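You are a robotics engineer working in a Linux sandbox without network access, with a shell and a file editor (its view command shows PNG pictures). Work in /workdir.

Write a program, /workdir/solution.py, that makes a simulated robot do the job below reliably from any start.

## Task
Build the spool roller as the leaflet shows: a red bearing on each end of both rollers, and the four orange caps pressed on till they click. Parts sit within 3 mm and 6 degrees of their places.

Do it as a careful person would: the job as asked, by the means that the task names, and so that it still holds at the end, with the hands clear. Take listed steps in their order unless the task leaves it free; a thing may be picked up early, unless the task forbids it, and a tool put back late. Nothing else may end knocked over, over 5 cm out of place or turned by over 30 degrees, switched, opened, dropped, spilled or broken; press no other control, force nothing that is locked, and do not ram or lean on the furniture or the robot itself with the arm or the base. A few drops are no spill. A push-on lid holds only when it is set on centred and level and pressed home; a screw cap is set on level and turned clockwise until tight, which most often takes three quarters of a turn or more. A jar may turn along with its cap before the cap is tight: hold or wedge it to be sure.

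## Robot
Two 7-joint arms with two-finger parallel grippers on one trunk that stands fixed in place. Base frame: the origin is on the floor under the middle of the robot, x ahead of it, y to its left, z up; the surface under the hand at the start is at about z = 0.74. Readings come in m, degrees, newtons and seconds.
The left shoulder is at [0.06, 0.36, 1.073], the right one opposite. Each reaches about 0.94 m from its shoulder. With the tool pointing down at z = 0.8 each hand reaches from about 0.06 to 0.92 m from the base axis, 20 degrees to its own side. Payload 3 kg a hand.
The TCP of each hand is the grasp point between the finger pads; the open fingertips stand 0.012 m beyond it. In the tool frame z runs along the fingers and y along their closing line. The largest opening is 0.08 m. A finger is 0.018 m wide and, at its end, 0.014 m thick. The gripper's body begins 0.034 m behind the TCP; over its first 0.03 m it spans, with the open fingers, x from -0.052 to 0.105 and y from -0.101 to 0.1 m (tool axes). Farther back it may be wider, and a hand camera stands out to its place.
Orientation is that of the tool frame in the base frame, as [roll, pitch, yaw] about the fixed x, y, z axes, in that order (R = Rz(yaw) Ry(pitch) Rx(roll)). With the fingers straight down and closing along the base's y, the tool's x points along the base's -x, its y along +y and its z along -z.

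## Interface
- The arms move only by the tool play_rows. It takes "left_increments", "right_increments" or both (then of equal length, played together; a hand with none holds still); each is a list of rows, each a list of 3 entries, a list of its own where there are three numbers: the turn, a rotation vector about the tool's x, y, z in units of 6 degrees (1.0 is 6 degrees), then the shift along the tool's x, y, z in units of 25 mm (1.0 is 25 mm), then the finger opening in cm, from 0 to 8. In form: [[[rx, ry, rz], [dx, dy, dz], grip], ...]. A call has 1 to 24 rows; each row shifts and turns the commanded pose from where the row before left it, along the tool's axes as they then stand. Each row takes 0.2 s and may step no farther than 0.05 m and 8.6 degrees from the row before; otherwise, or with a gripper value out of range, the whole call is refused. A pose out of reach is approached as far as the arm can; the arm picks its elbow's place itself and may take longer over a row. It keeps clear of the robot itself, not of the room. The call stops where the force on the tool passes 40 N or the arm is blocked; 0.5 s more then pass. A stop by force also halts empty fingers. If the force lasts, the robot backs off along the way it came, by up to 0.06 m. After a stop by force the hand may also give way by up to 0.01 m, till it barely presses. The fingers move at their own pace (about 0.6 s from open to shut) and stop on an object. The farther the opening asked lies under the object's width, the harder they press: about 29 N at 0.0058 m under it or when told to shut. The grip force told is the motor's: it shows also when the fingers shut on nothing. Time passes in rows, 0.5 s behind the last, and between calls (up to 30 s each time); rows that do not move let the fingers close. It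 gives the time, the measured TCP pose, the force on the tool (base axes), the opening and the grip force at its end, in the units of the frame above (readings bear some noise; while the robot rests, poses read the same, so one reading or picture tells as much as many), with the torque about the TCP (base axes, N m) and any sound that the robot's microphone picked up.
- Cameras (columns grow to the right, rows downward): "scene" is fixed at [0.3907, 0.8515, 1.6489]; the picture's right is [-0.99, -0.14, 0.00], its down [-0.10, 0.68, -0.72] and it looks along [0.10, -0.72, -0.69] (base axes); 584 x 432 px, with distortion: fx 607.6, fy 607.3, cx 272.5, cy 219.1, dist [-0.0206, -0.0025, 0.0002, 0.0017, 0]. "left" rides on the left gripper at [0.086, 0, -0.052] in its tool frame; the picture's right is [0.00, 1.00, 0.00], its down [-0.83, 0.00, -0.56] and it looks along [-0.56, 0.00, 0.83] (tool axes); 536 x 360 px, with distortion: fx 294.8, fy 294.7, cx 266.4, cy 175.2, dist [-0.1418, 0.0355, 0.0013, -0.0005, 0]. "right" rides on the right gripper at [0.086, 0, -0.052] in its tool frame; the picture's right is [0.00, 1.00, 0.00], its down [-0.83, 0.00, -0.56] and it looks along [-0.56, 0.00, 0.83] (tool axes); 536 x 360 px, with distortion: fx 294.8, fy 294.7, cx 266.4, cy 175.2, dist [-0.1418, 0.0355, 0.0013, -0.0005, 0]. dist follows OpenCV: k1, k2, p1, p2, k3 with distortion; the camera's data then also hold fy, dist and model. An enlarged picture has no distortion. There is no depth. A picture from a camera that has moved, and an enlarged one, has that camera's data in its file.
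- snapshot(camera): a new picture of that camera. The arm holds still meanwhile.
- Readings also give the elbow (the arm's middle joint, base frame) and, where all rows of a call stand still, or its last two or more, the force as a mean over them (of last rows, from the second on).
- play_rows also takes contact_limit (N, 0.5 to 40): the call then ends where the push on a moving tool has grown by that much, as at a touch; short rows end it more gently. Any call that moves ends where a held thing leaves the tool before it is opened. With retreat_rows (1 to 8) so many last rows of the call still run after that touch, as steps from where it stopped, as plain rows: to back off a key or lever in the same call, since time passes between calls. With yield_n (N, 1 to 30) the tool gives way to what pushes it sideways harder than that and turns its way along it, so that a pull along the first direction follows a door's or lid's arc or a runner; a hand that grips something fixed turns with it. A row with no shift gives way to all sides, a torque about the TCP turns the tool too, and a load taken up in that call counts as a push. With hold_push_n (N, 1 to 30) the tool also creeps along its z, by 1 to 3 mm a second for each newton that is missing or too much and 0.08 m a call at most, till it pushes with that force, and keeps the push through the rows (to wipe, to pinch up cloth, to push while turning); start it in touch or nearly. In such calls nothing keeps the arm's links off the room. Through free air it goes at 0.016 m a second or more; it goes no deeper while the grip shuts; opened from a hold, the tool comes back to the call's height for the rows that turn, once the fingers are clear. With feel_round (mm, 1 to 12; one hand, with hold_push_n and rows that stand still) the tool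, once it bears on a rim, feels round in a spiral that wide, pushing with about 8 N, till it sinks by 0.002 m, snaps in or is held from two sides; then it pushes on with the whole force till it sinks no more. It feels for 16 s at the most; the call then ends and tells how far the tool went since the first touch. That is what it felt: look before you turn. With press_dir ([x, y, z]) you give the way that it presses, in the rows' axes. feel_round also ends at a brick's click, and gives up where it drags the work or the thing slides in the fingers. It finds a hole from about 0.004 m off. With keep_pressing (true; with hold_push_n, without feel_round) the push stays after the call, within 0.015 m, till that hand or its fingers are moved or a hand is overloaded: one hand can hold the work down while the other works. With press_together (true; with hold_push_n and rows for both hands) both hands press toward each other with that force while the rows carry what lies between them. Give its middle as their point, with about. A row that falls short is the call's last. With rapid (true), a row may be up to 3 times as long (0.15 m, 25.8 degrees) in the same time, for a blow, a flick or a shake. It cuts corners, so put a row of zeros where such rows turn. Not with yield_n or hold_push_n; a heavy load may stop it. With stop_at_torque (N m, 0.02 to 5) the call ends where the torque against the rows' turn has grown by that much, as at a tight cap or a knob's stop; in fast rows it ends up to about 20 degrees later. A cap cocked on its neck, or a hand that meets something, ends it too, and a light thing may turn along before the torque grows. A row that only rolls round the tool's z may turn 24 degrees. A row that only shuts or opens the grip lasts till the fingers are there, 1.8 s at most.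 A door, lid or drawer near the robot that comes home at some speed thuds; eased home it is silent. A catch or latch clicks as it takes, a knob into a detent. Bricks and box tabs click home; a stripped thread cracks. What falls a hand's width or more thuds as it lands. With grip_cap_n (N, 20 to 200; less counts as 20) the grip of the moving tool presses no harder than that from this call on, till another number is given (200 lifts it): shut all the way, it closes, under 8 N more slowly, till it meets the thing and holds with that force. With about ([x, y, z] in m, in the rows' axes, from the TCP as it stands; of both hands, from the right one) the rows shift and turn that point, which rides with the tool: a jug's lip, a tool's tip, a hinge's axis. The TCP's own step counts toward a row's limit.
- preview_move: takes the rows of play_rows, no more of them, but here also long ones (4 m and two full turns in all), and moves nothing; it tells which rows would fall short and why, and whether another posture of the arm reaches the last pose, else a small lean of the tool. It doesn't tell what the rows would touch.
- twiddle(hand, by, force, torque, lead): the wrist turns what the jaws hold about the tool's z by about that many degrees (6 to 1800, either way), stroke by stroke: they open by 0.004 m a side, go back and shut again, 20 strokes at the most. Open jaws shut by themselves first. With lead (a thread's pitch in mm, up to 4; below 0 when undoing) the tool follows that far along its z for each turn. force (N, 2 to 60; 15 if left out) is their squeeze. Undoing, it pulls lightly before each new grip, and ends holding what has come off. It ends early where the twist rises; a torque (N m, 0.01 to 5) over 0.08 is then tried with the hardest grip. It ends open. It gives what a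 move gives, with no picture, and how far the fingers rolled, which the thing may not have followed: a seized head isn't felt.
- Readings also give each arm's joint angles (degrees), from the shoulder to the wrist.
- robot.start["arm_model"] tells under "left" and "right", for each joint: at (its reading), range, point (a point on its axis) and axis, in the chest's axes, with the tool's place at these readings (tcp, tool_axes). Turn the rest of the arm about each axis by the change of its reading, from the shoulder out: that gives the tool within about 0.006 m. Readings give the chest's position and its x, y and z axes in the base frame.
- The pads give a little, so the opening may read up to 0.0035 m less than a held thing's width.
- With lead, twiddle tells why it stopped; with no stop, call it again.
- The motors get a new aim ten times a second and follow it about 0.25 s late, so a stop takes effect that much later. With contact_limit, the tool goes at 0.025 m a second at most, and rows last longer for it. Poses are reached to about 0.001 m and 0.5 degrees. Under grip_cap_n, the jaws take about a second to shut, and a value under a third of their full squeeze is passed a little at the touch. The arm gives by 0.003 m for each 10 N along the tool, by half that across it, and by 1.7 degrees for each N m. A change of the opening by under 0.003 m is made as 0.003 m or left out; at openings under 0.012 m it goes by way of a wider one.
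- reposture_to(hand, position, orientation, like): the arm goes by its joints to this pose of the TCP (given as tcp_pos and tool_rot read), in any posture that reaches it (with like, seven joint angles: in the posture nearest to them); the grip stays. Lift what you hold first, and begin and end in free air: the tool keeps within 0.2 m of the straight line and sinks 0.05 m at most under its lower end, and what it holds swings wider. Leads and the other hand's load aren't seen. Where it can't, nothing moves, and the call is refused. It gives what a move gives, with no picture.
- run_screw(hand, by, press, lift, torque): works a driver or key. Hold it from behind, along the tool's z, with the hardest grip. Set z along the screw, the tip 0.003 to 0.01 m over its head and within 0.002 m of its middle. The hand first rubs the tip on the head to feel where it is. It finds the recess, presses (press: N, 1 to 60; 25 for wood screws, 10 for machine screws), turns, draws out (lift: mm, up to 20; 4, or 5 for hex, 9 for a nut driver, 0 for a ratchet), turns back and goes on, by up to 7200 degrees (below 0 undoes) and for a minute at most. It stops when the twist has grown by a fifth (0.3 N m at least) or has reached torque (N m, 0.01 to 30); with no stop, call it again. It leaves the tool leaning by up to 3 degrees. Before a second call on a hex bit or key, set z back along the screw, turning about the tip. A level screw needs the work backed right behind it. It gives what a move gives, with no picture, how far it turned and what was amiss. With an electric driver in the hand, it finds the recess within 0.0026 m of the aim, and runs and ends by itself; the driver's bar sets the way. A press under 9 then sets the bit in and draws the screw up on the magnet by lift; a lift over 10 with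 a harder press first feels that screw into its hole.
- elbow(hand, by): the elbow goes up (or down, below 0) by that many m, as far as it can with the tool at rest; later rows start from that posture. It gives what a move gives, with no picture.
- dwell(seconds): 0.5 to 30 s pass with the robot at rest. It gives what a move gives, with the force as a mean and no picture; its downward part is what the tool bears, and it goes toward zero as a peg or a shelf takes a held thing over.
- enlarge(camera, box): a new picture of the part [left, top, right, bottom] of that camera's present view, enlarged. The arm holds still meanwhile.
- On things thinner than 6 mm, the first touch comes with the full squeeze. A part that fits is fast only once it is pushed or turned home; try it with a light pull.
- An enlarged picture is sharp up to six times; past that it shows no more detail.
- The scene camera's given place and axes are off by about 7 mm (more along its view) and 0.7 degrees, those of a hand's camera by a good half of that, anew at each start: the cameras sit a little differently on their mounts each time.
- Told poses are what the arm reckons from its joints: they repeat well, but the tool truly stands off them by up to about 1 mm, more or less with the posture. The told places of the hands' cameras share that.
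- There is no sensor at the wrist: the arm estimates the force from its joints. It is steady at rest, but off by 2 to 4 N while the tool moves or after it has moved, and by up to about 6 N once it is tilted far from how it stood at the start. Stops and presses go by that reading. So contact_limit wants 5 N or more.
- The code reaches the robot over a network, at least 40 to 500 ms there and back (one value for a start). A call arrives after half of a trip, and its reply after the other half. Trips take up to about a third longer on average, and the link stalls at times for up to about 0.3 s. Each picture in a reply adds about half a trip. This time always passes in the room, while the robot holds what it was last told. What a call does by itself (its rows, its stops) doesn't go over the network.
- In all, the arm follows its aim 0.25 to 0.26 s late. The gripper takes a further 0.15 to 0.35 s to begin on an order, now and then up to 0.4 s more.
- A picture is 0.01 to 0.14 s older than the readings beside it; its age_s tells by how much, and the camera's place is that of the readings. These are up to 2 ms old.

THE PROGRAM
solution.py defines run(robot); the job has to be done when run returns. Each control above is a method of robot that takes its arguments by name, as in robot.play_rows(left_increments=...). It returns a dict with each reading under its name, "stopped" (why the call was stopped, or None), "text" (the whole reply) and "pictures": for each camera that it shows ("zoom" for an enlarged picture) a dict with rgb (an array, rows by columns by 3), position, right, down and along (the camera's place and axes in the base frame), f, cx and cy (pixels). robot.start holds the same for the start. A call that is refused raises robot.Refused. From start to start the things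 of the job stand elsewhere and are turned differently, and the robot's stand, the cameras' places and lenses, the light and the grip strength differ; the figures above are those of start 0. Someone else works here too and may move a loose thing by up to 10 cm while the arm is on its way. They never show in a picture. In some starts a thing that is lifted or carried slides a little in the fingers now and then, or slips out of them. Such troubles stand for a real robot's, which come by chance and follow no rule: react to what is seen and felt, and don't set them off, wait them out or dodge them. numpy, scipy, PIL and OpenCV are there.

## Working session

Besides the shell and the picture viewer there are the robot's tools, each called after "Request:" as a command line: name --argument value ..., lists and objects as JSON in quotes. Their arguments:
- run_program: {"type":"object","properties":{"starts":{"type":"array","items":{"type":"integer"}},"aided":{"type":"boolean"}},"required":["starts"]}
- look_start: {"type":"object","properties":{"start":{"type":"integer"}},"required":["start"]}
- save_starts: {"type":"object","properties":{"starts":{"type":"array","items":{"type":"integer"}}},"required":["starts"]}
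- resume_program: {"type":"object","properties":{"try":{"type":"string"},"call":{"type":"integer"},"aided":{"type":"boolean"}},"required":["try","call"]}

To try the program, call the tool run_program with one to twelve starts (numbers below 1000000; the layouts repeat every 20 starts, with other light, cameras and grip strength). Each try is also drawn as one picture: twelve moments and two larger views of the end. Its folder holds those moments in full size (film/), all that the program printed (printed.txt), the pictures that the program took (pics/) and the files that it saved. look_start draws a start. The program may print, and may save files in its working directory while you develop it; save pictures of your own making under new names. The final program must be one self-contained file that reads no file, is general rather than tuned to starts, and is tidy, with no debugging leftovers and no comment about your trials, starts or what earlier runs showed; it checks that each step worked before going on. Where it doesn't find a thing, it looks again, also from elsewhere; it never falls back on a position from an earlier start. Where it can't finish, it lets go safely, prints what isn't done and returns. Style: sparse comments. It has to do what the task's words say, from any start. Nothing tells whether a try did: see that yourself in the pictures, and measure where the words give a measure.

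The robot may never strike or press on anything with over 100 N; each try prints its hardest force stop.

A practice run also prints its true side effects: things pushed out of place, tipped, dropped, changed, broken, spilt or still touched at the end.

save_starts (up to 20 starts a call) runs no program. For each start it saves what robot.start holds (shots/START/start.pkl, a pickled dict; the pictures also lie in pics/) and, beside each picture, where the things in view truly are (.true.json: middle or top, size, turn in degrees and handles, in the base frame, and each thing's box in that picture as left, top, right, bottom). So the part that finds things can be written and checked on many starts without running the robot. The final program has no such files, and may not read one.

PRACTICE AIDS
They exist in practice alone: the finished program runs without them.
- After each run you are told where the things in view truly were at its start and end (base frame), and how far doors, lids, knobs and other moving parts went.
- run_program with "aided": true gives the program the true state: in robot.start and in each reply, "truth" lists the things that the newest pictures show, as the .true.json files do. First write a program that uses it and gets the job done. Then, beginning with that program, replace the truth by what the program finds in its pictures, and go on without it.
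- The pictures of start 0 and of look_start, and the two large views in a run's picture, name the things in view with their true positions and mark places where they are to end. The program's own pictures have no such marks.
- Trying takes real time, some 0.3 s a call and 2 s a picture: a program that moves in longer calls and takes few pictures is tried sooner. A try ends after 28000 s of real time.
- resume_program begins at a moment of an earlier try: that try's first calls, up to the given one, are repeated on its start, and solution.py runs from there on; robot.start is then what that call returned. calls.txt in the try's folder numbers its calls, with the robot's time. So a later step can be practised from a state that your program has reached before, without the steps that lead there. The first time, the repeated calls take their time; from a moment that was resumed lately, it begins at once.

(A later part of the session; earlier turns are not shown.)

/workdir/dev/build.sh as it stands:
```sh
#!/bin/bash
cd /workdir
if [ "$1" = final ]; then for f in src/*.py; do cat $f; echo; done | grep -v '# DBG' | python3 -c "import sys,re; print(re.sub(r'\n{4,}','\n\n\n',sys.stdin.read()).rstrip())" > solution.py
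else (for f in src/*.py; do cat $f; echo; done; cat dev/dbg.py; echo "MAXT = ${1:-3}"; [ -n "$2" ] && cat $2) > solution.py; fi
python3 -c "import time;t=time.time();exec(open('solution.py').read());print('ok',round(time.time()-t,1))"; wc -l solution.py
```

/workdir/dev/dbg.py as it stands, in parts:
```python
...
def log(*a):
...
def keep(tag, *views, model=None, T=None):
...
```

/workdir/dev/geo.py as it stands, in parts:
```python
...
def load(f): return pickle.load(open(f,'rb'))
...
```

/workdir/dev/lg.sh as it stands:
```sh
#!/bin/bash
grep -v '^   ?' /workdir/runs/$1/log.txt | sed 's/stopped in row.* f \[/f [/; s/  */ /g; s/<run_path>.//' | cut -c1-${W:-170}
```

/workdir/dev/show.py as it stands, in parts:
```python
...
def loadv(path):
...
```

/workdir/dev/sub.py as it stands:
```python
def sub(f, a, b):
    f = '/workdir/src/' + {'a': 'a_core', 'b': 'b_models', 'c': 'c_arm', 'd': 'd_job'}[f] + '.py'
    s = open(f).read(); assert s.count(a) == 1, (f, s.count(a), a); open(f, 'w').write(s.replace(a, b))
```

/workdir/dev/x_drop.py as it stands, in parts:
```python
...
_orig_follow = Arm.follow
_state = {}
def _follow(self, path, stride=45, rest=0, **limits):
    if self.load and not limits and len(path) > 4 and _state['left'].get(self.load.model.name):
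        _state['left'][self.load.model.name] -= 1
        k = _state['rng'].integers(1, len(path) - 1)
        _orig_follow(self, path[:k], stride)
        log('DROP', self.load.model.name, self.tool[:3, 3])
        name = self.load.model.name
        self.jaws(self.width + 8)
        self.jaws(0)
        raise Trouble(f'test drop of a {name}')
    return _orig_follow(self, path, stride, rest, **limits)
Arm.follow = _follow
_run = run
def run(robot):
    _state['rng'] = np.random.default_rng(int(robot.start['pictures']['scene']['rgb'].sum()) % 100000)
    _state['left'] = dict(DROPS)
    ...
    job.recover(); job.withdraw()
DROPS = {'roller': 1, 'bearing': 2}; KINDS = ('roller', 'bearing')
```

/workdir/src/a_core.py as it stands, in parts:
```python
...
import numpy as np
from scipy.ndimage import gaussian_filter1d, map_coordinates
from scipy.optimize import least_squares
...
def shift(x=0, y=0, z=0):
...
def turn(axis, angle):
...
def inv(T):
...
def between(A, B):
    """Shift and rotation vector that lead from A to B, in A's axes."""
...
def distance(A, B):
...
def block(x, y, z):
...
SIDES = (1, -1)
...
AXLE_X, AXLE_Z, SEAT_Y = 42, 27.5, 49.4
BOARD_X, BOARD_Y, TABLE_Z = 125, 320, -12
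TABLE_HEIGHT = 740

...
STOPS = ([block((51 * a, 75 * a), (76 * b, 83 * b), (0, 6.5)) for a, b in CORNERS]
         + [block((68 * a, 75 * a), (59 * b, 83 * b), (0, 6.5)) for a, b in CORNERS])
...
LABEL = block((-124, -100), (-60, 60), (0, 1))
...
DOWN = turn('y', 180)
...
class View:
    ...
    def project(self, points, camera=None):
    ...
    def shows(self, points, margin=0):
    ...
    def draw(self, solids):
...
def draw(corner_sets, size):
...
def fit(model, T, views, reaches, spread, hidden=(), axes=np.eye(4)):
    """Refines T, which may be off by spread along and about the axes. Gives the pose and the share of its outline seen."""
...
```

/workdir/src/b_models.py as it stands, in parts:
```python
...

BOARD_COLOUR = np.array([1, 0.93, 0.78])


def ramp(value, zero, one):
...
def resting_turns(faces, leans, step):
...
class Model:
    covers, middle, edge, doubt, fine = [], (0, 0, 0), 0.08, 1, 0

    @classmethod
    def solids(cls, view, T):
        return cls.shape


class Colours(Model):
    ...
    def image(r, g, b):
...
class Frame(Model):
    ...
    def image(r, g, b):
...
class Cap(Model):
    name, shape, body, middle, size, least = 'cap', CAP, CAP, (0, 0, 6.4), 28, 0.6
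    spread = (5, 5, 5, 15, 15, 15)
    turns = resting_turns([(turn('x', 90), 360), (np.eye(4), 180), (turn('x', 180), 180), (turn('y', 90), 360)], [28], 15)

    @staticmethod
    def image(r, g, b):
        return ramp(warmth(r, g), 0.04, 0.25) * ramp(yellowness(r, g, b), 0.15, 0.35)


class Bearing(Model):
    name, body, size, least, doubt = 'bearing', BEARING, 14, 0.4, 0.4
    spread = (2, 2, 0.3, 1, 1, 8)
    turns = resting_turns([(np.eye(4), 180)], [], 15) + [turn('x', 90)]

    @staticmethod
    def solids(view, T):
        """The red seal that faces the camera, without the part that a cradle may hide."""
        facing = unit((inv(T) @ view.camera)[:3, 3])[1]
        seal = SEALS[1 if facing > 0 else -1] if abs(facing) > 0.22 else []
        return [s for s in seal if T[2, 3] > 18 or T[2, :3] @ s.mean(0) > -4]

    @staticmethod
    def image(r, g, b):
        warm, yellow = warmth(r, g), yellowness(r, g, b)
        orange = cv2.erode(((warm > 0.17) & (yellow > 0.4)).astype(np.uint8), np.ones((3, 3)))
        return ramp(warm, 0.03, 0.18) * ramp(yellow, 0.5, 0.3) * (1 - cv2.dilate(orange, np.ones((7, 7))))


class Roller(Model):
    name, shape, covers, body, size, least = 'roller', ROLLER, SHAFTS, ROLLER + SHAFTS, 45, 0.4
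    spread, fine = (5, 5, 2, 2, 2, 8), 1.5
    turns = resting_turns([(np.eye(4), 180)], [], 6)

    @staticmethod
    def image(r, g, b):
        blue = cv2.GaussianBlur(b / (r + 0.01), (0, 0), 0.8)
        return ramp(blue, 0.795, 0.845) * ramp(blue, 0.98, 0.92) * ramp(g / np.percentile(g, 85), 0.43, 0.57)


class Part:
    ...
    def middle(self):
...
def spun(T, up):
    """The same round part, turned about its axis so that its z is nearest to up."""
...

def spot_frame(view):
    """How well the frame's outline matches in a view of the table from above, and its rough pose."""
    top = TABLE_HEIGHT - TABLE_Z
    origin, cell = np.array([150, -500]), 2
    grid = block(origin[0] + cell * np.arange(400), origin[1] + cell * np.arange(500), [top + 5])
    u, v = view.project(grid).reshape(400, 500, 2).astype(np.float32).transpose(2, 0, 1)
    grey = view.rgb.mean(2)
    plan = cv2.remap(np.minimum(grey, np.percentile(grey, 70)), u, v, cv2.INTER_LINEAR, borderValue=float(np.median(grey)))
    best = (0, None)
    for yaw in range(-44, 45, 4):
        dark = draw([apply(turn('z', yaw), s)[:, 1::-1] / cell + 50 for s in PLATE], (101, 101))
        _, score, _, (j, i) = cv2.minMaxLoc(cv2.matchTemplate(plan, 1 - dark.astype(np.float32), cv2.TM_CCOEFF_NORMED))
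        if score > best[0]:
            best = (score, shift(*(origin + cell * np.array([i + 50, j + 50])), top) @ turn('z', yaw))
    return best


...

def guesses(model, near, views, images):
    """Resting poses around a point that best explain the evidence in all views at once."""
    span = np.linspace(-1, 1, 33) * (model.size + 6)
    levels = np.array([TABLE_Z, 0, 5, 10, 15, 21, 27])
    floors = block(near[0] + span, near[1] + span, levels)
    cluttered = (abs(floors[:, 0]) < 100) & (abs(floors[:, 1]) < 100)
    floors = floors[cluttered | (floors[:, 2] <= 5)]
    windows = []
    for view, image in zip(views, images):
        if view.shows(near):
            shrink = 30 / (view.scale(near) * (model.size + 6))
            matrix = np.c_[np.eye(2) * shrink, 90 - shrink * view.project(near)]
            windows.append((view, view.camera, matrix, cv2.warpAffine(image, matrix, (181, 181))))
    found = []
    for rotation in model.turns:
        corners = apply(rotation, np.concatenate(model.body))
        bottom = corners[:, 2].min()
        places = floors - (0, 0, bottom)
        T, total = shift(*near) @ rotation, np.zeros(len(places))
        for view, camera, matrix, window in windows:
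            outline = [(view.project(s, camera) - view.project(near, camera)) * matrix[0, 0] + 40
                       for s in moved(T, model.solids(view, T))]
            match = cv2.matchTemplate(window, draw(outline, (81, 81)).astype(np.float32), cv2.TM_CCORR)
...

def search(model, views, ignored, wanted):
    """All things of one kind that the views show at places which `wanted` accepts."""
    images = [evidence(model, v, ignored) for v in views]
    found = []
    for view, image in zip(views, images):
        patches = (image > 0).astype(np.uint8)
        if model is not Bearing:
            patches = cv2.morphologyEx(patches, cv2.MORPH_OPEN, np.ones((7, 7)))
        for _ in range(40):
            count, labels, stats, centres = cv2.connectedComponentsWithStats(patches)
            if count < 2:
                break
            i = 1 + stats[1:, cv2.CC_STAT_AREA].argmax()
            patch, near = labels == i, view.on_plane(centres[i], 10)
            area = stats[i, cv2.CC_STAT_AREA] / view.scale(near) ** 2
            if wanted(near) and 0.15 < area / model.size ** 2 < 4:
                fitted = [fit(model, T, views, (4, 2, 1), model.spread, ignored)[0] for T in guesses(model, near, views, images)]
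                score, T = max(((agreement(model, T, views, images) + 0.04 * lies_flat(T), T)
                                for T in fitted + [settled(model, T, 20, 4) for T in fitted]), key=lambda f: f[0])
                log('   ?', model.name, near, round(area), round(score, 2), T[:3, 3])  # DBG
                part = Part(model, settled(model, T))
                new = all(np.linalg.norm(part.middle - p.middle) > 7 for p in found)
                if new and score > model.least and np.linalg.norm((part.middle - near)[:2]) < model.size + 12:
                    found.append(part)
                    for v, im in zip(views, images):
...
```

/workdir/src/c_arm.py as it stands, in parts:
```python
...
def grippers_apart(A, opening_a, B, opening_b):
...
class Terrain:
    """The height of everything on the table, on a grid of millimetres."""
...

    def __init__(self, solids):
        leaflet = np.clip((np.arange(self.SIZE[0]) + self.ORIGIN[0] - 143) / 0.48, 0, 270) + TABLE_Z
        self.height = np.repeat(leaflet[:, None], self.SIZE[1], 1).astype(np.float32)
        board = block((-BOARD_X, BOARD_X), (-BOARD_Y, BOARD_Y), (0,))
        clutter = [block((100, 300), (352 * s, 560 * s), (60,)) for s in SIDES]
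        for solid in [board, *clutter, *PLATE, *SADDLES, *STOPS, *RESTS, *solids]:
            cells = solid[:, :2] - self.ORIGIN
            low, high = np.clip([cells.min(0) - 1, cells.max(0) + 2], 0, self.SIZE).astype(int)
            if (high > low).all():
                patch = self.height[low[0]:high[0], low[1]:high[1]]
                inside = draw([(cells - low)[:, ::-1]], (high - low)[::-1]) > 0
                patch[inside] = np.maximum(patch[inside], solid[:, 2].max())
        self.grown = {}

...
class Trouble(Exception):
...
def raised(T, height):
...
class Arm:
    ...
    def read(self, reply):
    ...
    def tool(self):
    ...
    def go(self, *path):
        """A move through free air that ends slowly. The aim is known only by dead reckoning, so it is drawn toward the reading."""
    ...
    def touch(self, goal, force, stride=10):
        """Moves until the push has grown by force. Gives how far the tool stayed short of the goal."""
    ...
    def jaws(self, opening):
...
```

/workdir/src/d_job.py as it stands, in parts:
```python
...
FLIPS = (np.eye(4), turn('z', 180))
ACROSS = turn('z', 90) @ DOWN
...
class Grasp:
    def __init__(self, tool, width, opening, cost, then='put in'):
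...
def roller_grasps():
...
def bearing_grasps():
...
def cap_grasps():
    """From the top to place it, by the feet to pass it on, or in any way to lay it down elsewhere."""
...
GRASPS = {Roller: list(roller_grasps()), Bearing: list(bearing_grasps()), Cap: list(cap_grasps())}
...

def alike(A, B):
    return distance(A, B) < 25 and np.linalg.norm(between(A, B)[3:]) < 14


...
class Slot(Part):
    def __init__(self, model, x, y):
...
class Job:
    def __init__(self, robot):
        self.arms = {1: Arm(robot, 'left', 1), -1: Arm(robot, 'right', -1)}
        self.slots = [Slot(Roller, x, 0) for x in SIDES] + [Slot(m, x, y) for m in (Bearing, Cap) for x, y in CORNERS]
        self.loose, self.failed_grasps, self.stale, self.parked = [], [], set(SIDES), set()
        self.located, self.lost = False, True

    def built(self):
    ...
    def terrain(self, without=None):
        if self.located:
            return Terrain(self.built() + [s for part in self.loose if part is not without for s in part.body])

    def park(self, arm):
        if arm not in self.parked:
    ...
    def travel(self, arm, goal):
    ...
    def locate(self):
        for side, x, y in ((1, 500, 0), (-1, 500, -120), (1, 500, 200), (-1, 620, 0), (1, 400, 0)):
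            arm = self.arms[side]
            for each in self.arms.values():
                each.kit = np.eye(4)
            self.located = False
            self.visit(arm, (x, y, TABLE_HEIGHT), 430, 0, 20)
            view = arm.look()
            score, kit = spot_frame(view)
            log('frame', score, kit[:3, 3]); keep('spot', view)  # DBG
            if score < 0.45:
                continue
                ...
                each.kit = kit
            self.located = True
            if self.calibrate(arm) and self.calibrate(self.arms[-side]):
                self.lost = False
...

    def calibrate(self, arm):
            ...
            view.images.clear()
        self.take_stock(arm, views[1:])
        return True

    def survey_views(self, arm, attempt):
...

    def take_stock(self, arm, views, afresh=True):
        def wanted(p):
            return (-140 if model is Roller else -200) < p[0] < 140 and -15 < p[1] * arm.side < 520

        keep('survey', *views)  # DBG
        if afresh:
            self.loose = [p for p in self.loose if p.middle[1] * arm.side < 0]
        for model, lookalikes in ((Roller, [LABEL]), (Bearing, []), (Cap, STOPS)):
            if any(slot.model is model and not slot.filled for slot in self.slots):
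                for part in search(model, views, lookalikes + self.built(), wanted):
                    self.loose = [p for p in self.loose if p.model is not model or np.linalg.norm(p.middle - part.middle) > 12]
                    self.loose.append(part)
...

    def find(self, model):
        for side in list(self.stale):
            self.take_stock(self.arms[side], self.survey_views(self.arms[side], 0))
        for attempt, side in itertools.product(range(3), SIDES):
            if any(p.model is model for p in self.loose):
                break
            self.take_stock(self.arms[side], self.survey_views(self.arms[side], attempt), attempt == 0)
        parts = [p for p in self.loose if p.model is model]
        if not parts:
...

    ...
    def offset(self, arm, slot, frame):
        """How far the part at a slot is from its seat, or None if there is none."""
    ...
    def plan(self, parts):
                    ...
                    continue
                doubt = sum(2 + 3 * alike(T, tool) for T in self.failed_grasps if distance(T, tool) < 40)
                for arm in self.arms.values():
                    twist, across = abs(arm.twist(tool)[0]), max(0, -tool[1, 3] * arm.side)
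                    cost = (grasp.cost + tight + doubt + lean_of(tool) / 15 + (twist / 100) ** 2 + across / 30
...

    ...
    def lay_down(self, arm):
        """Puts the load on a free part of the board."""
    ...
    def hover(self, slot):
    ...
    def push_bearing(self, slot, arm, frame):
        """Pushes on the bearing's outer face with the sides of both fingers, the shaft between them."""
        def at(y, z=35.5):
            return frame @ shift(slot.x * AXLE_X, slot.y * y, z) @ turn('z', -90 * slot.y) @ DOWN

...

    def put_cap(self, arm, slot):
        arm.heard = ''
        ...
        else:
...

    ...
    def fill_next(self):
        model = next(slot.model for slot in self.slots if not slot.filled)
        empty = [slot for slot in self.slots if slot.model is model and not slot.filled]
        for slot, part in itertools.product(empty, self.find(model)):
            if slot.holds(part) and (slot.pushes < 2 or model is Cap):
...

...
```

```bash
cd /workdir; for s in 202 219; do echo == $s; W=130 dev/lg.sh 023_start$s | sed -n '/DROP bearing/,$p' | grep -v "sees cap\|truth\|heard None stop f\|at grasp\|left frame\|right frame\|sees bearing \[ [45]\.\|grip" | head -48; done
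```

```text
== 202
DROP bearing [29.38 97.69 67.89]
TROUBLE Trouble: test drop of a bearing
left sees bearing [28.75 78.1 12.52] tilt 88.0 [-0.4 -5.7 0.4]
left sees bearing [30.01 84.24 4.42] tilt 1.0 [ 0.9 0.4 -7.7]
plan right bearing [ 4.92 -150.79 12.97] cost 0.0 0.0 lean 0 twist 17
right recheck [-0.39 0.71 0. 1.14 -2.9 -1.57] 0.92 0.89
DROP bearing [ 4.4 -154.33 67.17]
TROUBLE Trouble: test drop of a bearing
left sees bearing [29.36 77.94 12.16] tilt 89.0 [ 0.2 -5.9 0.1]
left sees bearing [29.7 83.9 4.34] tilt 0.0 [ 0.5 0.1 -7.7]
plan right bearing [ 5. -230.67 12.95] cost 0.0 0.0 lean 0 twist 15
right recheck [ 0.23 -0.77 0.01 -0.99 0.91 0.33] 0.95 0.9
right in hand [-0.71 0.68 0.34 0.06 1.65 0.37] 1.0
right bearing short 0.49 [-0.28 0.08 -0.68 0.09 0.18 -0.01]
right push [ 42. -79.69 35.17] [0.1 1.6 0.9]
right offset bearing [ 0.16 7.06 0.02 0.08 -0. -0.28] 0.11
TROUBLE Trouble: the bearing is not home
left sees bearing [29.05 78.45 12.3 ] tilt 88.0 [ 0.9 -5.3 0.2]
left sees bearing [30.06 84.56 4.33] tilt 1.0 [ 1.9 0.8 -7.8]
right sees bearing [ 42.05 -59.69 27.75] tilt 90.0 [ 0.1 -0.2 -1.1]
right push [ 41.98 -61.59 34.97] [ 1.5 -1.2 -0.3]
right offset bearing [-0.11 0.63 0.11 0.22 0. 0.07] 0.99
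=== filled bearing 1 -1
plan right bearing [ 5.43 -151.18 12.92] cost 0.0 0.0 lean 0 twist 15
right recheck [ 0.35 -0.83 0.01 -0.28 -0.03 0.07] 0.93 0.89
right in hand [-0.96 0.71 -0.36 -0. 0.68 0.05] 1.0
right bearing short 0.19 [-0.41 0.06 -0.38 -0. -0.13 0.05]
right push [-41.52 -61.69 35.77] [ 1. -2.5 0.9]
right offset bearing [-0.52 0.33 0.08 0.45 0. -0.05] 1.0
=== filled bearing -1 -1
plan left bearing [ 5.34 230.93 12.94] cost 0.6 0.0 lean 1 twist -14
left recheck [ 0.24 -0.33 0. -2.05 0.7 -0.71] 0.91 0.86
left in hand [-1.02 0.34 0.68 0.02 2.57 0.07] 1.0
left bearing short -0.15 [-0.5 0.02 -0.02 -0.12 -0.25 -0.09]
left push [42.03 61.47 35.69] [ 1. 1.9 -1.3]
left offset bearing [ 0.63 -1.71 0.1 -0.88 0. -0.04] 0.98
=== filled bearing 1 1
TROUBLE Trouble: no bearing can be grasped
left sees bearing [32.35 84.18 4.47] tilt 0.0 [ 1.2 0.4 -6.6]
left sees bearing [33.71 79.2 12.51] tilt 89.0 [ 2.6 -4.6 1.4]
plan left bearing [33.71 79.2 12.51] cost 1.3 0.75 lean 1 twist 11
left recheck [ 0.53 1.67 -0.05 10.57 -1.44 1.92] 0.3 0.71
TROUBLE Trouble: a bearing is no longer where it was
left sees bearing [32.27 83.9 4.34] tilt 1.0 [ 1.1 0.1 -6.8]
left sees bearing [31.11 79.7 12.53] tilt 89.0 [-0. -4.1 1.4]
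TROUBLE Trouble: no bearing can be grasped
left sees bearing [32.36 84.04 4.41] tilt 0.0 [ 1.2 0.3 -6.7]
left sees bearing [32.35 78.41 12.18] tilt 89.0 [ 1.2 -5.4 1.1]
== 219
DROP bearing [ 27.65 134.6 67.16]
TROUBLE Trouble: test drop of a bearing
right sees bearing [ 6.28 -149.13 12.94] tilt 90.0 [ 0.6 0.7 -1.4]
right sees bearing [ 6.27 -229.44 12.93] tilt 90.0 [ 0.5 0.4 -1.4]
plan right bearing [ 6.28 -149.13 12.94] cost 0.0 0.0 lean 0 twist 15
right recheck [-0.25 0.48 0.06 1.2 0.81 0.15] 0.91 0.89
DROP bearing [ 29.57 -96.89 68.36]
TROUBLE Trouble: test drop of a bearing
right sees bearing [ 29.51 -92.18 12.96] tilt 90.0 [-0.1 1.6 -1.4]
right sees bearing [ 6. -229.42 12.96] tilt 89.0 [ 0.2 0.4 -1.4]
plan right bearing [ 29.51 -92.18 12.96] cost 0.0 0.0 lean 0 twist 16
right recheck [-0.23 -0.4 0.07 -0.2 0.08 -1.05] 0.91 0.81
right in hand [-0.1 0.41 -0.8 0.05 1.32 0.12] 1.0
right bearing short 0.98 [-0.44 -0.73 -1.16 0.1 -0.21 0.12]
right push [ 43.14 -79.37 35.66] [-1.5 -2.1 0.1]
right offset bearing [ 0.03 7.11 0.03 0.02 -0. -0.2 ] 0.1
TROUBLE Trouble: the bearing is not home
right sees bearing [ 42.45 -60.22 28.39] tilt 90.0 [-0.1 -0.5 -1. ]
right sees bearing [ 6.02 -229.72 12.95] tilt 89.0 [ 0.3 0.1 -1.4]
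right push [ 43.21 -60.97 36.96] [-0.1 -2.5 -0.9]
right offset bearing [0.44 1.34 0.19 0.2 0. 0.39] 1.0
=== filled bearing 1 -1
plan right bearing [ 6.02 -229.72 12.95] cost 0.1 0.0 lean 1 twist 15
right recheck [ 0.11 -0.96 0.06 -0.14 0.46 0.14] 0.93 0.86
right in hand [-0.08 0.01 -0.51 0.02 0.5 0.22] 1.0
right bearing short 0.89 [-0.4 0.42 -1.1 0.2 0.06 -0.19]
right push [-40.66 -79.69 35.16] [-0.6 -2.4 -0.1]
right offset bearing [0. 0. 0. 0. 0. 0.] 0
TROUBLE Trouble: the bearing is not home
right sees bearing [ 20.58 -207. 5.43] tilt 0.0 [-0.1 -0.2 0.1]
plan left bearing [ 5.07 150.28 12.96] cost 0.6 0.0 lean 1 twist -15
left recheck [ 0.01 -0.44 0.03 -1.41 -0.09 -0.05] 0.91 0.87
left in hand [-0.84 -0.36 0.35 0.03 1.46 -0.08] 1.0
left bearing short -0.0 [ 0.01 0.29 -0.2 -0.2 0.16 -0.08]
left push [41.11 61.18 35.16] [-0.5 2.6 0.5]
left offset bearing [ 0.34 -0.14 0.14 -0.12 -0. -0.04] 1.0
=== filled bearing 1 1
plan right bearing [ 20.58 -207. 5.43] cost 3.5 3.0 lean 0 twist -6
right recheck [-0.57 -0.02 0.1 -0.17 -0.91 -0.11] 0.98 0.97
pass at -70 190 [-77.6, 49.1, 65.7, 169.2, -33.4, 1.3, 17.5]
right in hand [-1.53 0.77 0.8 -0.26 -0.58 0.05] 0.98
TROUBLE Trouble: the bearing leaves no room for the other hand
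left sees bearing [ 27.66 131.3 13.01] tilt 90.0 [-0.3 0.6 -1.2]
right sees bearing [ -70.13 -219.57 5.23] tilt 0.0 [ 0.1 0.4 -0.1]
plan left bearing [ 27.66 131.3 13.01] cost 0.6 0.0 lean 0 twist -16
left recheck [-0.4 -1.17 0.03 -1.22 -0.99 0.79] 0.9 0.82
left in hand [-0.12 -0.27 0.09 -0.02 1.52 0.21] 1.0
left bearing short 0.41 [ 0.33 0.19 -0.63 0.1 0.09 0.14]
```

```bash
cd /workdir; python3 - <<'E'
import re,glob,numpy as np
for d in sorted(glob.glob('runs/017_*')+glob.glob('runs/020_*')+glob.glob('runs/023_*')):
    t=open(d+'/log.txt').read()
    out=[]
    for arm in ('left','right'):
        z=re.findall(arm+r' cal .*\[(.*)\]',t)
        p=[[float(x) for x in m.split()] for m in re.findall(arm+r' push \[(.*?)\]',t)]
        out.append(f"{arm[0]} kitz {float(z[0].split()[2]):.1f} "+' '.join(f'{abs(q[1]):.0f}@{q[2]:.1f}' for q in p))
    print(d[5:], ' | '.join(out))
E
grep -B3 -A3 "push \[ 42.  *-79" runs/023_start202/log.txt | cut -c1-260
```

```text
017_start1 l kitz 751.0 61@35.3 61@34.9 | r kitz 751.1 62@36.3 62@35.4
017_start14 l kitz 751.7 61@35.1 61@35.2 | r kitz 751.5 62@35.0 61@35.2
017_start18 l kitz 751.3 61@35.3 61@35.7 | r kitz 751.4 62@34.9 62@34.9
017_start2 l kitz 751.7 61@35.3 61@35.6 | r kitz 751.8 62@34.9 62@35.4
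017_start3 l kitz 752.0 62@35.7 62@35.3 | r kitz 752.0 62@35.1 62@35.7
017_start4 l kitz 751.8 62@35.1 61@35.1 | r kitz 751.6 61@35.4 62@35.0
017_start5 l kitz 751.5 62@35.5 61@35.2 | r kitz 751.6 62@35.5 62@35.6
017_start6 l kitz 751.1 62@36.0 61@35.5 | r kitz 752.1 62@35.3 61@35.8
017_start7 l kitz 751.4 62@35.1 62@35.9 | r kitz 751.7 62@35.5 62@35.7
017_start9 l kitz 751.8 62@35.0 62@35.5 | r kitz 751.2 61@35.3 62@35.4
020_start100 l kitz 751.3 61@35.9 61@35.8 | r kitz 750.8 61@35.5 61@35.8
020_start103 l kitz 751.9 61@35.1 61@35.5 | r kitz 751.1 62@35.9 62@35.6
020_start107 l kitz 751.9 62@35.2 62@35.2 | r kitz 751.4 62@35.3 62@35.7
020_start108 l kitz 751.9 62@35.4 62@35.9 | r kitz 751.1 62@36.1 62@35.3
020_start109 l kitz 751.3  | r kitz 751.6 
020_start110 l kitz 751.1 62@35.5 62@36.1 | r kitz 750.9 62@35.8 62@35.4
020_start111 l kitz 751.3 62@35.3 62@35.5 | r kitz 752.2 62@35.6 61@36.1
020_start112 l kitz 751.4 61@35.3 61@35.5 | r kitz 751.2 61@36.0 62@35.4
020_start113 l kitz 751.9 61@34.7 61@35.2 | r kitz 751.4 62@36.0 62@35.5
020_start115 l kitz 751.4 61@35.7 61@35.5 | r kitz 751.6 61@35.9 61@35.4
020_start116 l kitz 752.1 62@35.5 62@35.5 | r kitz 751.8 62@35.3 61@35.5
020_start117 l kitz 752.2 61@35.8 61@35.5 | r kitz 751.2 61@36.1 61@35.6
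023_start200 l kitz 751.1  | r kitz 751.4 
023_start201 l kitz 751.3  | r kitz 751.0 
023_start202 l kitz 751.9 61@35.7 61@35.5 | r kitz 751.1 80@35.2 62@35.0 62@35.8
023_start203 l kitz 751.7  | r kitz 750.6 
023_start204 l kitz 751.9  | r kitz 752.1 
023_start205 l kitz 752.4  | r kitz 751.5 
023_start206 l kitz 751.2 62@35.6 62@35.7 | r kitz 751.7 61@35.7 62@35.5
023_start219 l kitz 750.7 61@35.2 73@35.2 61@35.2 | r kitz 750.6 79@35.7 61@37.0 80@35.2
right frame [-0.23  0.32 -0.3   0.22] 0.97
right in hand [-0.71  0.68  0.34  0.06  1.65  0.37] 1.0
right bearing short 0.49 [-0.28  0.08 -0.68  0.09  0.18 -0.01]
right push [ 42.   -79.69  35.17] [0.1 1.6 0.9]
right offset bearing [ 0.16  7.06  0.02  0.08 -0.   -0.28] 0.11
TROUBLE <run_path>.Trouble: the bearing is not home
   ? bearing [29.48 85.8  10.  ] 259 0.67 [29.05 78.45 12.3 ]
```

```bash
cd /workdir/dev; python3 - <<'E'
from sub import sub
s = open('../src/d_job.py').read()
a = s.index("        def at(y, z=35.5):")
b = s.index("    def put_cap(")
s = s[:a] + '''        def at(y, z):
            return frame @ shift(slot.x * AXLE_X, slot.y * y, z) @ turn('z', -90 * slot.y) @ DOWN

        for height in (36.8, 37.5, 38.2):
            if distance(arm.tool, at(60, height)) > 15 or abs(between(arm.tool, at(60, height))[3:]).max() > 8:
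                arm.opening = 38
                self.travel(arm, at(86, 60))
            arm.go(at(86, height))
            arm.jaws(13)
            arm.touch(at(55, height), 10, 4)
            log(arm.name, 'push', arm.tool[:3, 3], arm.force)  # DBG
            back = shift(y=8 * slot.y) @ arm.tool
            arm.go(back, raised(back, 43))
            error = self.offset(arm, slot, frame)
            if error is not None and error[1] * slot.y < 1.2:
                return
        raise Trouble('the bearing is not home')

''' + s[b:]
open('../src/d_job.py', 'w').write(s)

# leaning parts are looked for when some are missing
sub('b', """    covers, middle, edge, doubt, fine = [], (0, 0, 0), 0.08, 1, 0
""", """    covers, leaning, middle, edge, doubt, fine = [], [], (0, 0, 0), 0.08, 1, 0
""")
sub('b', """    turns = resting_turns([(np.eye(4), 180)], [], 15) + [turn('x', 90)]
""", """    turns = resting_turns([(np.eye(4), 180)], [], 15) + [turn('x', 90)]
    leaning = [turn('z', yaw) @ turn('x', lean) for lean in (22, 45, 68) for yaw in range(0, 360, 20)]
""")
sub('b', """    turns = resting_turns([(np.eye(4), 180)], [], 6)
""", """    turns = resting_turns([(np.eye(4), 180)], [], 6)
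    leaning = [turn('z', yaw) @ turn('x', lean) for lean in (12, 25) for yaw in range(0, 360, 8)]
""")
sub('b', """    spread = (5, 5, 5, 15, 15, 15)
""", """    spread = FREE
""")
sub('b', """BOARD_COLOUR = np.array([1, 0.93, 0.78])
""", """BOARD_COLOUR = np.array([1, 0.93, 0.78])
FREE = (5, 5, 5, 15, 15, 15)
""")
sub('b', "def guesses(model, near, views, images):", "def guesses(model, turns, near, views, images):")
sub('b', "    for rotation in model.turns:", "    for rotation in turns:")
sub('b', '''def search(model, views, ignored, wanted):
    """All things of one kind that the views show at places which `wanted` accepts."""
''', '''def search(model, views, ignored, wanted, astray):
    """All things of one kind that the views show at places which `wanted` accepts. Things gone astray may lean."""
    turns, spread = (model.turns + model.leaning, FREE) if astray else (model.turns, model.spread)
''')
sub('b', "fitted = [fit(model, T, views, (4, 2, 1), model.spread, ignored)[0] for T in guesses(model, near, views, images)]",
 "fitted = [fit(model, T, views, (4, 2, 1), spread, ignored)[0] for T in guesses(model, turns, near, views, images)]")
sub('b', """def spot_frame(view):""", '''def bare_table(views):
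    """For each y of the terrain, up to which x the table between the board and the leaflet is seen to be bare."""
    xs, ys = np.arange(LEAFLET_X, 270, 3), np.arange(-800, 800)
    grid, bare = block(xs, ys, [TABLE_Z]), np.zeros(len(xs) * len(ys), bool)
    for view in views:
        shown = view.shows(grid, 2)
        u, v = view.project(grid[shown]).astype(int).T
        r, _, b = cv2.blur(view.image(Colours), (3, 3))[v, u].T
        bare[shown] |= (b > 0.97 * r) & (view.draw(view.fingers)[v, u] == 0)
    return minimum_filter1d(LEAFLET_X + 3 * bare.reshape(len(xs), -1)[1:].cumprod(0).sum(0), 51)


def spot_frame(view):''')
sub('a', "import gaussian_filter1d, map_coordinates", "import gaussian_filter1d, map_coordinates, minimum_filter1d")
sub('a', "BOARD_X, BOARD_Y, TABLE_Z = 125, 320, -12\n", "BOARD_X, BOARD_Y, TABLE_Z, LEAFLET_X = 125, 320, -12, 143\n")
sub('c', """    def __init__(self, solids):
        leaflet = np.clip((np.arange(self.SIZE[0]) + self.ORIGIN[0] - 143) / 0.48, 0, 270) + TABLE_Z
        self.height = np.repeat(leaflet[:, None], self.SIZE[1], 1).astype(np.float32)
""", """    def __init__(self, solids, leaflet_foot):
        x = np.arange(self.SIZE[0])[:, None] + self.ORIGIN[0]
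        self.height = (np.clip((x - leaflet_foot) / 0.48, 0, 270) + TABLE_Z).astype(np.float32)
""")
sub('d', "for s in part.body])\n\n    def park", "for s in part.body], self.bare)\n\n    def park")
sub('d', """        self.located, self.lost = False, True
""", """        self.located, self.lost, self.bare = False, True, None
""")
sub('d', """            self.located = True
""", """            self.located, self.bare = True, np.full(Terrain.SIZE[1], LEAFLET_X)
""")
sub('d', """        self.take_stock(arm, views[1:])
""", """        self.bare = np.maximum(self.bare, bare_table(views))
        log('bare', self.bare[500:1101:50])  # DBG
        self.take_stock(arm, views[1:])
""")
sub('d', """    def take_stock(self, arm, views, afresh=True):
        def wanted(p):
            return (-140 if model is Roller else -200) < p[0] < 140 and -15 < p[1] * arm.side < 520

        keep('survey', *views)  # DBG
        if afresh:
            self.loose = [p for p in self.loose if p.middle[1] * arm.side < 0]
        for model, lookalikes in ((Roller, [LABEL]), (Bearing, []), (Cap, STOPS)):
            if any(slot.model is model and not slot.filled for slot in self.slots):
                for part in search(model, views, lookalikes + self.built(), wanted):
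""", """    def empty_slots(self, model):
        return [slot for slot in self.slots if slot.model is model and not slot.filled]

    def take_stock(self, arm, views, afresh=True, missing=None):
        keep('survey', *views)  # DBG
        if afresh:
            self.loose = [p for p in self.loose if p.middle[1] * arm.side < 0]
        for model, lookalikes, nearest in ((Roller, [LABEL], -150), (Bearing, [], -200), (Cap, STOPS, -200)):
            def wanted(p):
                return nearest < p[0] < 165 and -15 < p[1] * arm.side < 520

            if self.empty_slots(model):
                for part in search(model, views, lookalikes + self.built(), wanted, model is missing):
""")
sub('d', """        for side in list(self.stale):
            self.take_stock(self.arms[side], self.survey_views(self.arms[side], 0))
        for attempt, side in itertools.product(range(3), SIDES):
            if any(p.model is model for p in self.loose):
                break
            self.take_stock(self.arms[side], self.survey_views(self.arms[side], attempt), attempt == 0)
""", """        needed = len(self.empty_slots(model)) if self.stale else 1
        for side in list(self.stale):
            self.take_stock(self.arms[side], self.survey_views(self.arms[side], 0))
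        for attempt, side in itertools.product(range(3), SIDES):
            if sum(p.model is model for p in self.loose) >= needed:
                break
            self.take_stock(self.arms[side], self.survey_views(self.arms[side], attempt), attempt == 0, model)
""")
sub('d', "        empty = [slot for slot in self.slots if slot.model is model and not slot.filled]\n        for slot, part", "        empty = self.empty_slots(model)\n        for slot, part")
sub('d', """                doubt = sum(2 + 3 * alike(T, tool) for T in self.failed_grasps if distance(T, tool) < 40)
""", """                doubt = sum(2 + 3 * alike(T, tool) for T in self.failed_grasps if distance(T, tool) < 40)
                doubt -= 20 * on_frame(part)
""")
sub('d', """def alike(A, B):""", """def on_frame(part):
    return bool((abs(np.concatenate(part.body)[:, :2]) < (62, 70)).all(1).any())


def alike(A, B):""")
E
cat > t_pass.py <<'E'
from off import *
g = GRASPS[Bearing][0]; print(g.tool.round(1), g.opening, GRASPS[Cap][0].tool.round(1), GRASPS[Cap][0].opening)
for gr in GRASPS[Bearing][-96:-94]:
    H = inv(gr.tool)
    for dx in (-1.5, 0, 1.5):
      place = spun(shift(x=dx) @ H, (0, 1, 0))
      for flip in FLIPS:
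        take = place @ flip @ g.tool
        print(dx, take[:3, 0].round(), take[:3,3].round(1), [round(grippers_apart(np.eye(4), gw, take, w), 1) for gw in (24.8, 31) for w in (26, 38)])
    break
E
python3 t_pass.py
cat > t_bare.py <<'E'
from show import *
import glob
for d in sorted(glob.glob('/workdir/runs/020_*'))[:12]:
    b = np.full(1600, 143)
    for f in sorted(glob.glob(d + '/v*_survey.pkl'))[:2]:
        b = np.maximum(b, bare_table(loadv(f)[0]))
    print(d[-3:], b[500:1101:50])
E
python3 t_bare.py; python3 - <<'E'
import json,glob
for s in (0,3,7,8,9):
    for q in json.load(open(glob.glob(f'/workdir/shots/{s}/**/*scene*.true.json',recursive=True)[0])):
        if isinstance(q,dict) and q['name'] in('leaflet','black roller frame'): print(s,q['name'],q.get('centre'),q.get('size'),q.get('yaw',q.get('turn')))
E
```

```text
[[-0. -1.  0. -0.]
 [-1.  0.  0. -4.]
 [-0.  0. -1.  9.]
 [ 0.  0.  0.  1.]] 38 [[-0.  -1.   0.   0. ]
 [-1.   0.   0.   0. ]
 [-0.   0.  -1.  19.5]
 [ 0.   0.   0.   1. ]] 59
-1.5 [ 0. -0. -1.] [-1.5  9.   5.4] [np.float64(-29.9), np.float64(-29.9), np.float64(-29.9), np.float64(-29.9)]
-1.5 [-0. -0.  1.] [-1.5  9.  13.4] [np.float64(-7.6), np.float64(-7.6), np.float64(-7.6), np.float64(-7.6)]
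0 [ 0. -0. -1.] [0.  9.  5.4] [np.float64(-28.4), np.float64(-28.4), np.float64(-28.4), np.float64(-28.4)]
0 [-0. -0.  1.] [-0.   9.  13.4] [np.float64(-7.6), np.float64(-7.6), np.float64(-7.6), np.float64(-7.6)]
1.5 [ 0. -0. -1.] [1.5 9.  5.4] [np.float64(-29.9), np.float64(-29.9), np.float64(-29.9), np.float64(-29.9)]
1.5 [-0. -0.  1.] [ 1.5  9.  13.4] [np.float64(-7.6), np.float64(-7.6), np.float64(-7.6), np.float64(-7.6)]
100 [251 248 146 152 167 182 197 209 224 236 254 257 257]
103 [257 257 269 224 218 209 203 197 191 185 179 170 170]
107 [245 218 209 200 191 182 176 167 158 155 269 251 251]
108 [260 260 269 269 170 170 176 179 185 188 194 200 203]
109 [248 248 266 167 167 173 179 185 191 197 203 209 218]
110 [269 269 269 185 182 182 179 179 176 176 173 173 242]
111 [257 257 269 269 146 152 161 170 182 191 200 209 221]
112 [266 266 197 197 200 203 206 209 209 212 215 218 215]
113 [260 212 209 209 206 206 203 203 203 200 200 260 227]
115 [260 263 269 203 194 188 179 173 167 158 149 146 209]
116 [152 155 170 182 194 206 221 233 248 269 269 254 254]
117 [263 263 158 158 161 164 167 170 170 173 176 176 257]
```

```bash
cd /workdir/dev; python3 - <<'E'
from sub import sub
sub('d', """# The first grasp of a bearing or a cap is the plain one from above.
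GRASPS = {Roller: list(roller_grasps()), Bearing: list(bearing_grasps()), Cap: list(cap_grasps())}
""", """GRASPS = {Roller: list(roller_grasps()), Bearing: list(bearing_grasps()), Cap: list(cap_grasps())}
TAKE_OVER = {Bearing: Grasp(ACROSS @ turn('y', -7) @ shift(x=6, z=-9.5), 26, 38, 0), Cap: GRASPS[Cap][0]}
""")
sub('d', "grasp = GRASPS[model][0]", "grasp = TAKE_OVER[model]")
sub('d', '''    def lay_down(self, arm):
        """Puts the load on a free part of the board."""
''', '''    def lay_down(self, arm, side):
        """Puts the load on a free part of the board."""
''')
sub('d', """        self.stale.add(arm.side)
        load, terrain""", """        self.stale.add(side)
        load, terrain""")
sub('d', "place = shift(x, y * arm.side) @ turn('z', yaw)", "place = shift(x, y * side) @ turn('z', yaw)")
sub('d', "(0, 0, -1))[1] * arm.side", "(0, 0, -1))[1] * side")
sub('d', """                    return arm, grasp
                self.lay_down(arm)""", """                    return arm, grasp
                self.lay_down(arm, arm.side)""")
sub('d', """                return self.lay_down(arm)
""", """                return self.lay_down(arm, arm.side)
""")
sub('d', """            if arm.load:
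                self.lay_down(arm)""", """            if arm.load:
                self.lay_down(arm, arm.side)""")
sub('d', """            slot.pushes = 0
""", """            if model is Bearing and slot.y != arm.side:
                return self.lay_down(arm, slot.y)
            slot.pushes = 0
""")
sub('d', """        if arm.side != slot.y:
            arm.go(raised(arm.tool, 35))
            arm, frame = self.hover(slot)
""", "")
E
sed -i 's/g = GRASPS\[Bearing\]\[0\]/g = TAKE_OVER[Bearing]/' t_pass.py; python3 t_pass.py | tail -6
python3 - <<'E'
s = open('x_drop.py').read()
a = s.index("def _follow"); b = s.index("Arm.follow = _follow")
s = s[:a] + '''def _follow(self, path, stride=45, rest=0, **limits):
    import sys
    callers = [f.f_code.co_name for f, _ in __import__('traceback').walk_stack(None)]
    if self.load and not limits and len(path) > 4 and _state['left'].get(self.load.model.name) and ('line_up' in callers or _state['rng'].random() < 0.25):
        name = self.load.model.name
        _state['left'][name] -= 1
        k = _state['rng'].integers(len(path) // 2, len(path))
        _orig_follow(self, path[:k], stride)
        if name == 'bearing' and _state['rng'].random() < 0.7: _orig_follow(self, [self.tool @ turn('y', 30)], stride)
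        log('DROP', name, self.tool[:3, 3])
        self.jaws(self.width + 8)
        self.jaws(0)
        raise Trouble(f'test drop of a {name}')
    return _orig_follow(self, path, stride, rest, **limits)
''' + s[b:]
s = s.replace("DROPS = {'roller': 1, 'bearing': 2}; KINDS = ('roller', 'bearing')", "DROPS = {'bearing': 1, 'cap': 2}; KINDS = ('roller', 'bearing', 'cap')")
open('x_drop.py', 'w').write(s)
E
cd ..; dev/build.sh 12 dev/x_drop.py
```

```text
-1.5 [ 0. -0. -1.] [-1.5  8.7  2.3] [np.float64(-29.9), np.float64(-29.9), np.float64(-29.9), np.float64(-29.9)]
-1.5 [-0. -0.  1.] [-1.5  8.7 16.5] [np.float64(2.0), np.float64(3.2), np.float64(2.0), np.float64(3.2)]
0 [ 0. -0. -1.] [0.  8.7 2.3] [np.float64(-28.4), np.float64(-28.4), np.float64(-28.4), np.float64(-28.4)]
0 [-0. -0.  1.] [-0.   8.7 16.5] [np.float64(3.2), np.float64(3.2), np.float64(3.2), np.float64(3.2)]
1.5 [ 0. -0. -1.] [1.5 8.7 2.3] [np.float64(-29.9), np.float64(-29.9), np.float64(-29.9), np.float64(-29.9)]
1.5 [-0. -0.  1.] [ 1.5  8.7 16.5] [np.float64(2.0), np.float64(3.2), np.float64(2.0), np.float64(3.2)]
ok 0.9
1498 solution.py
```

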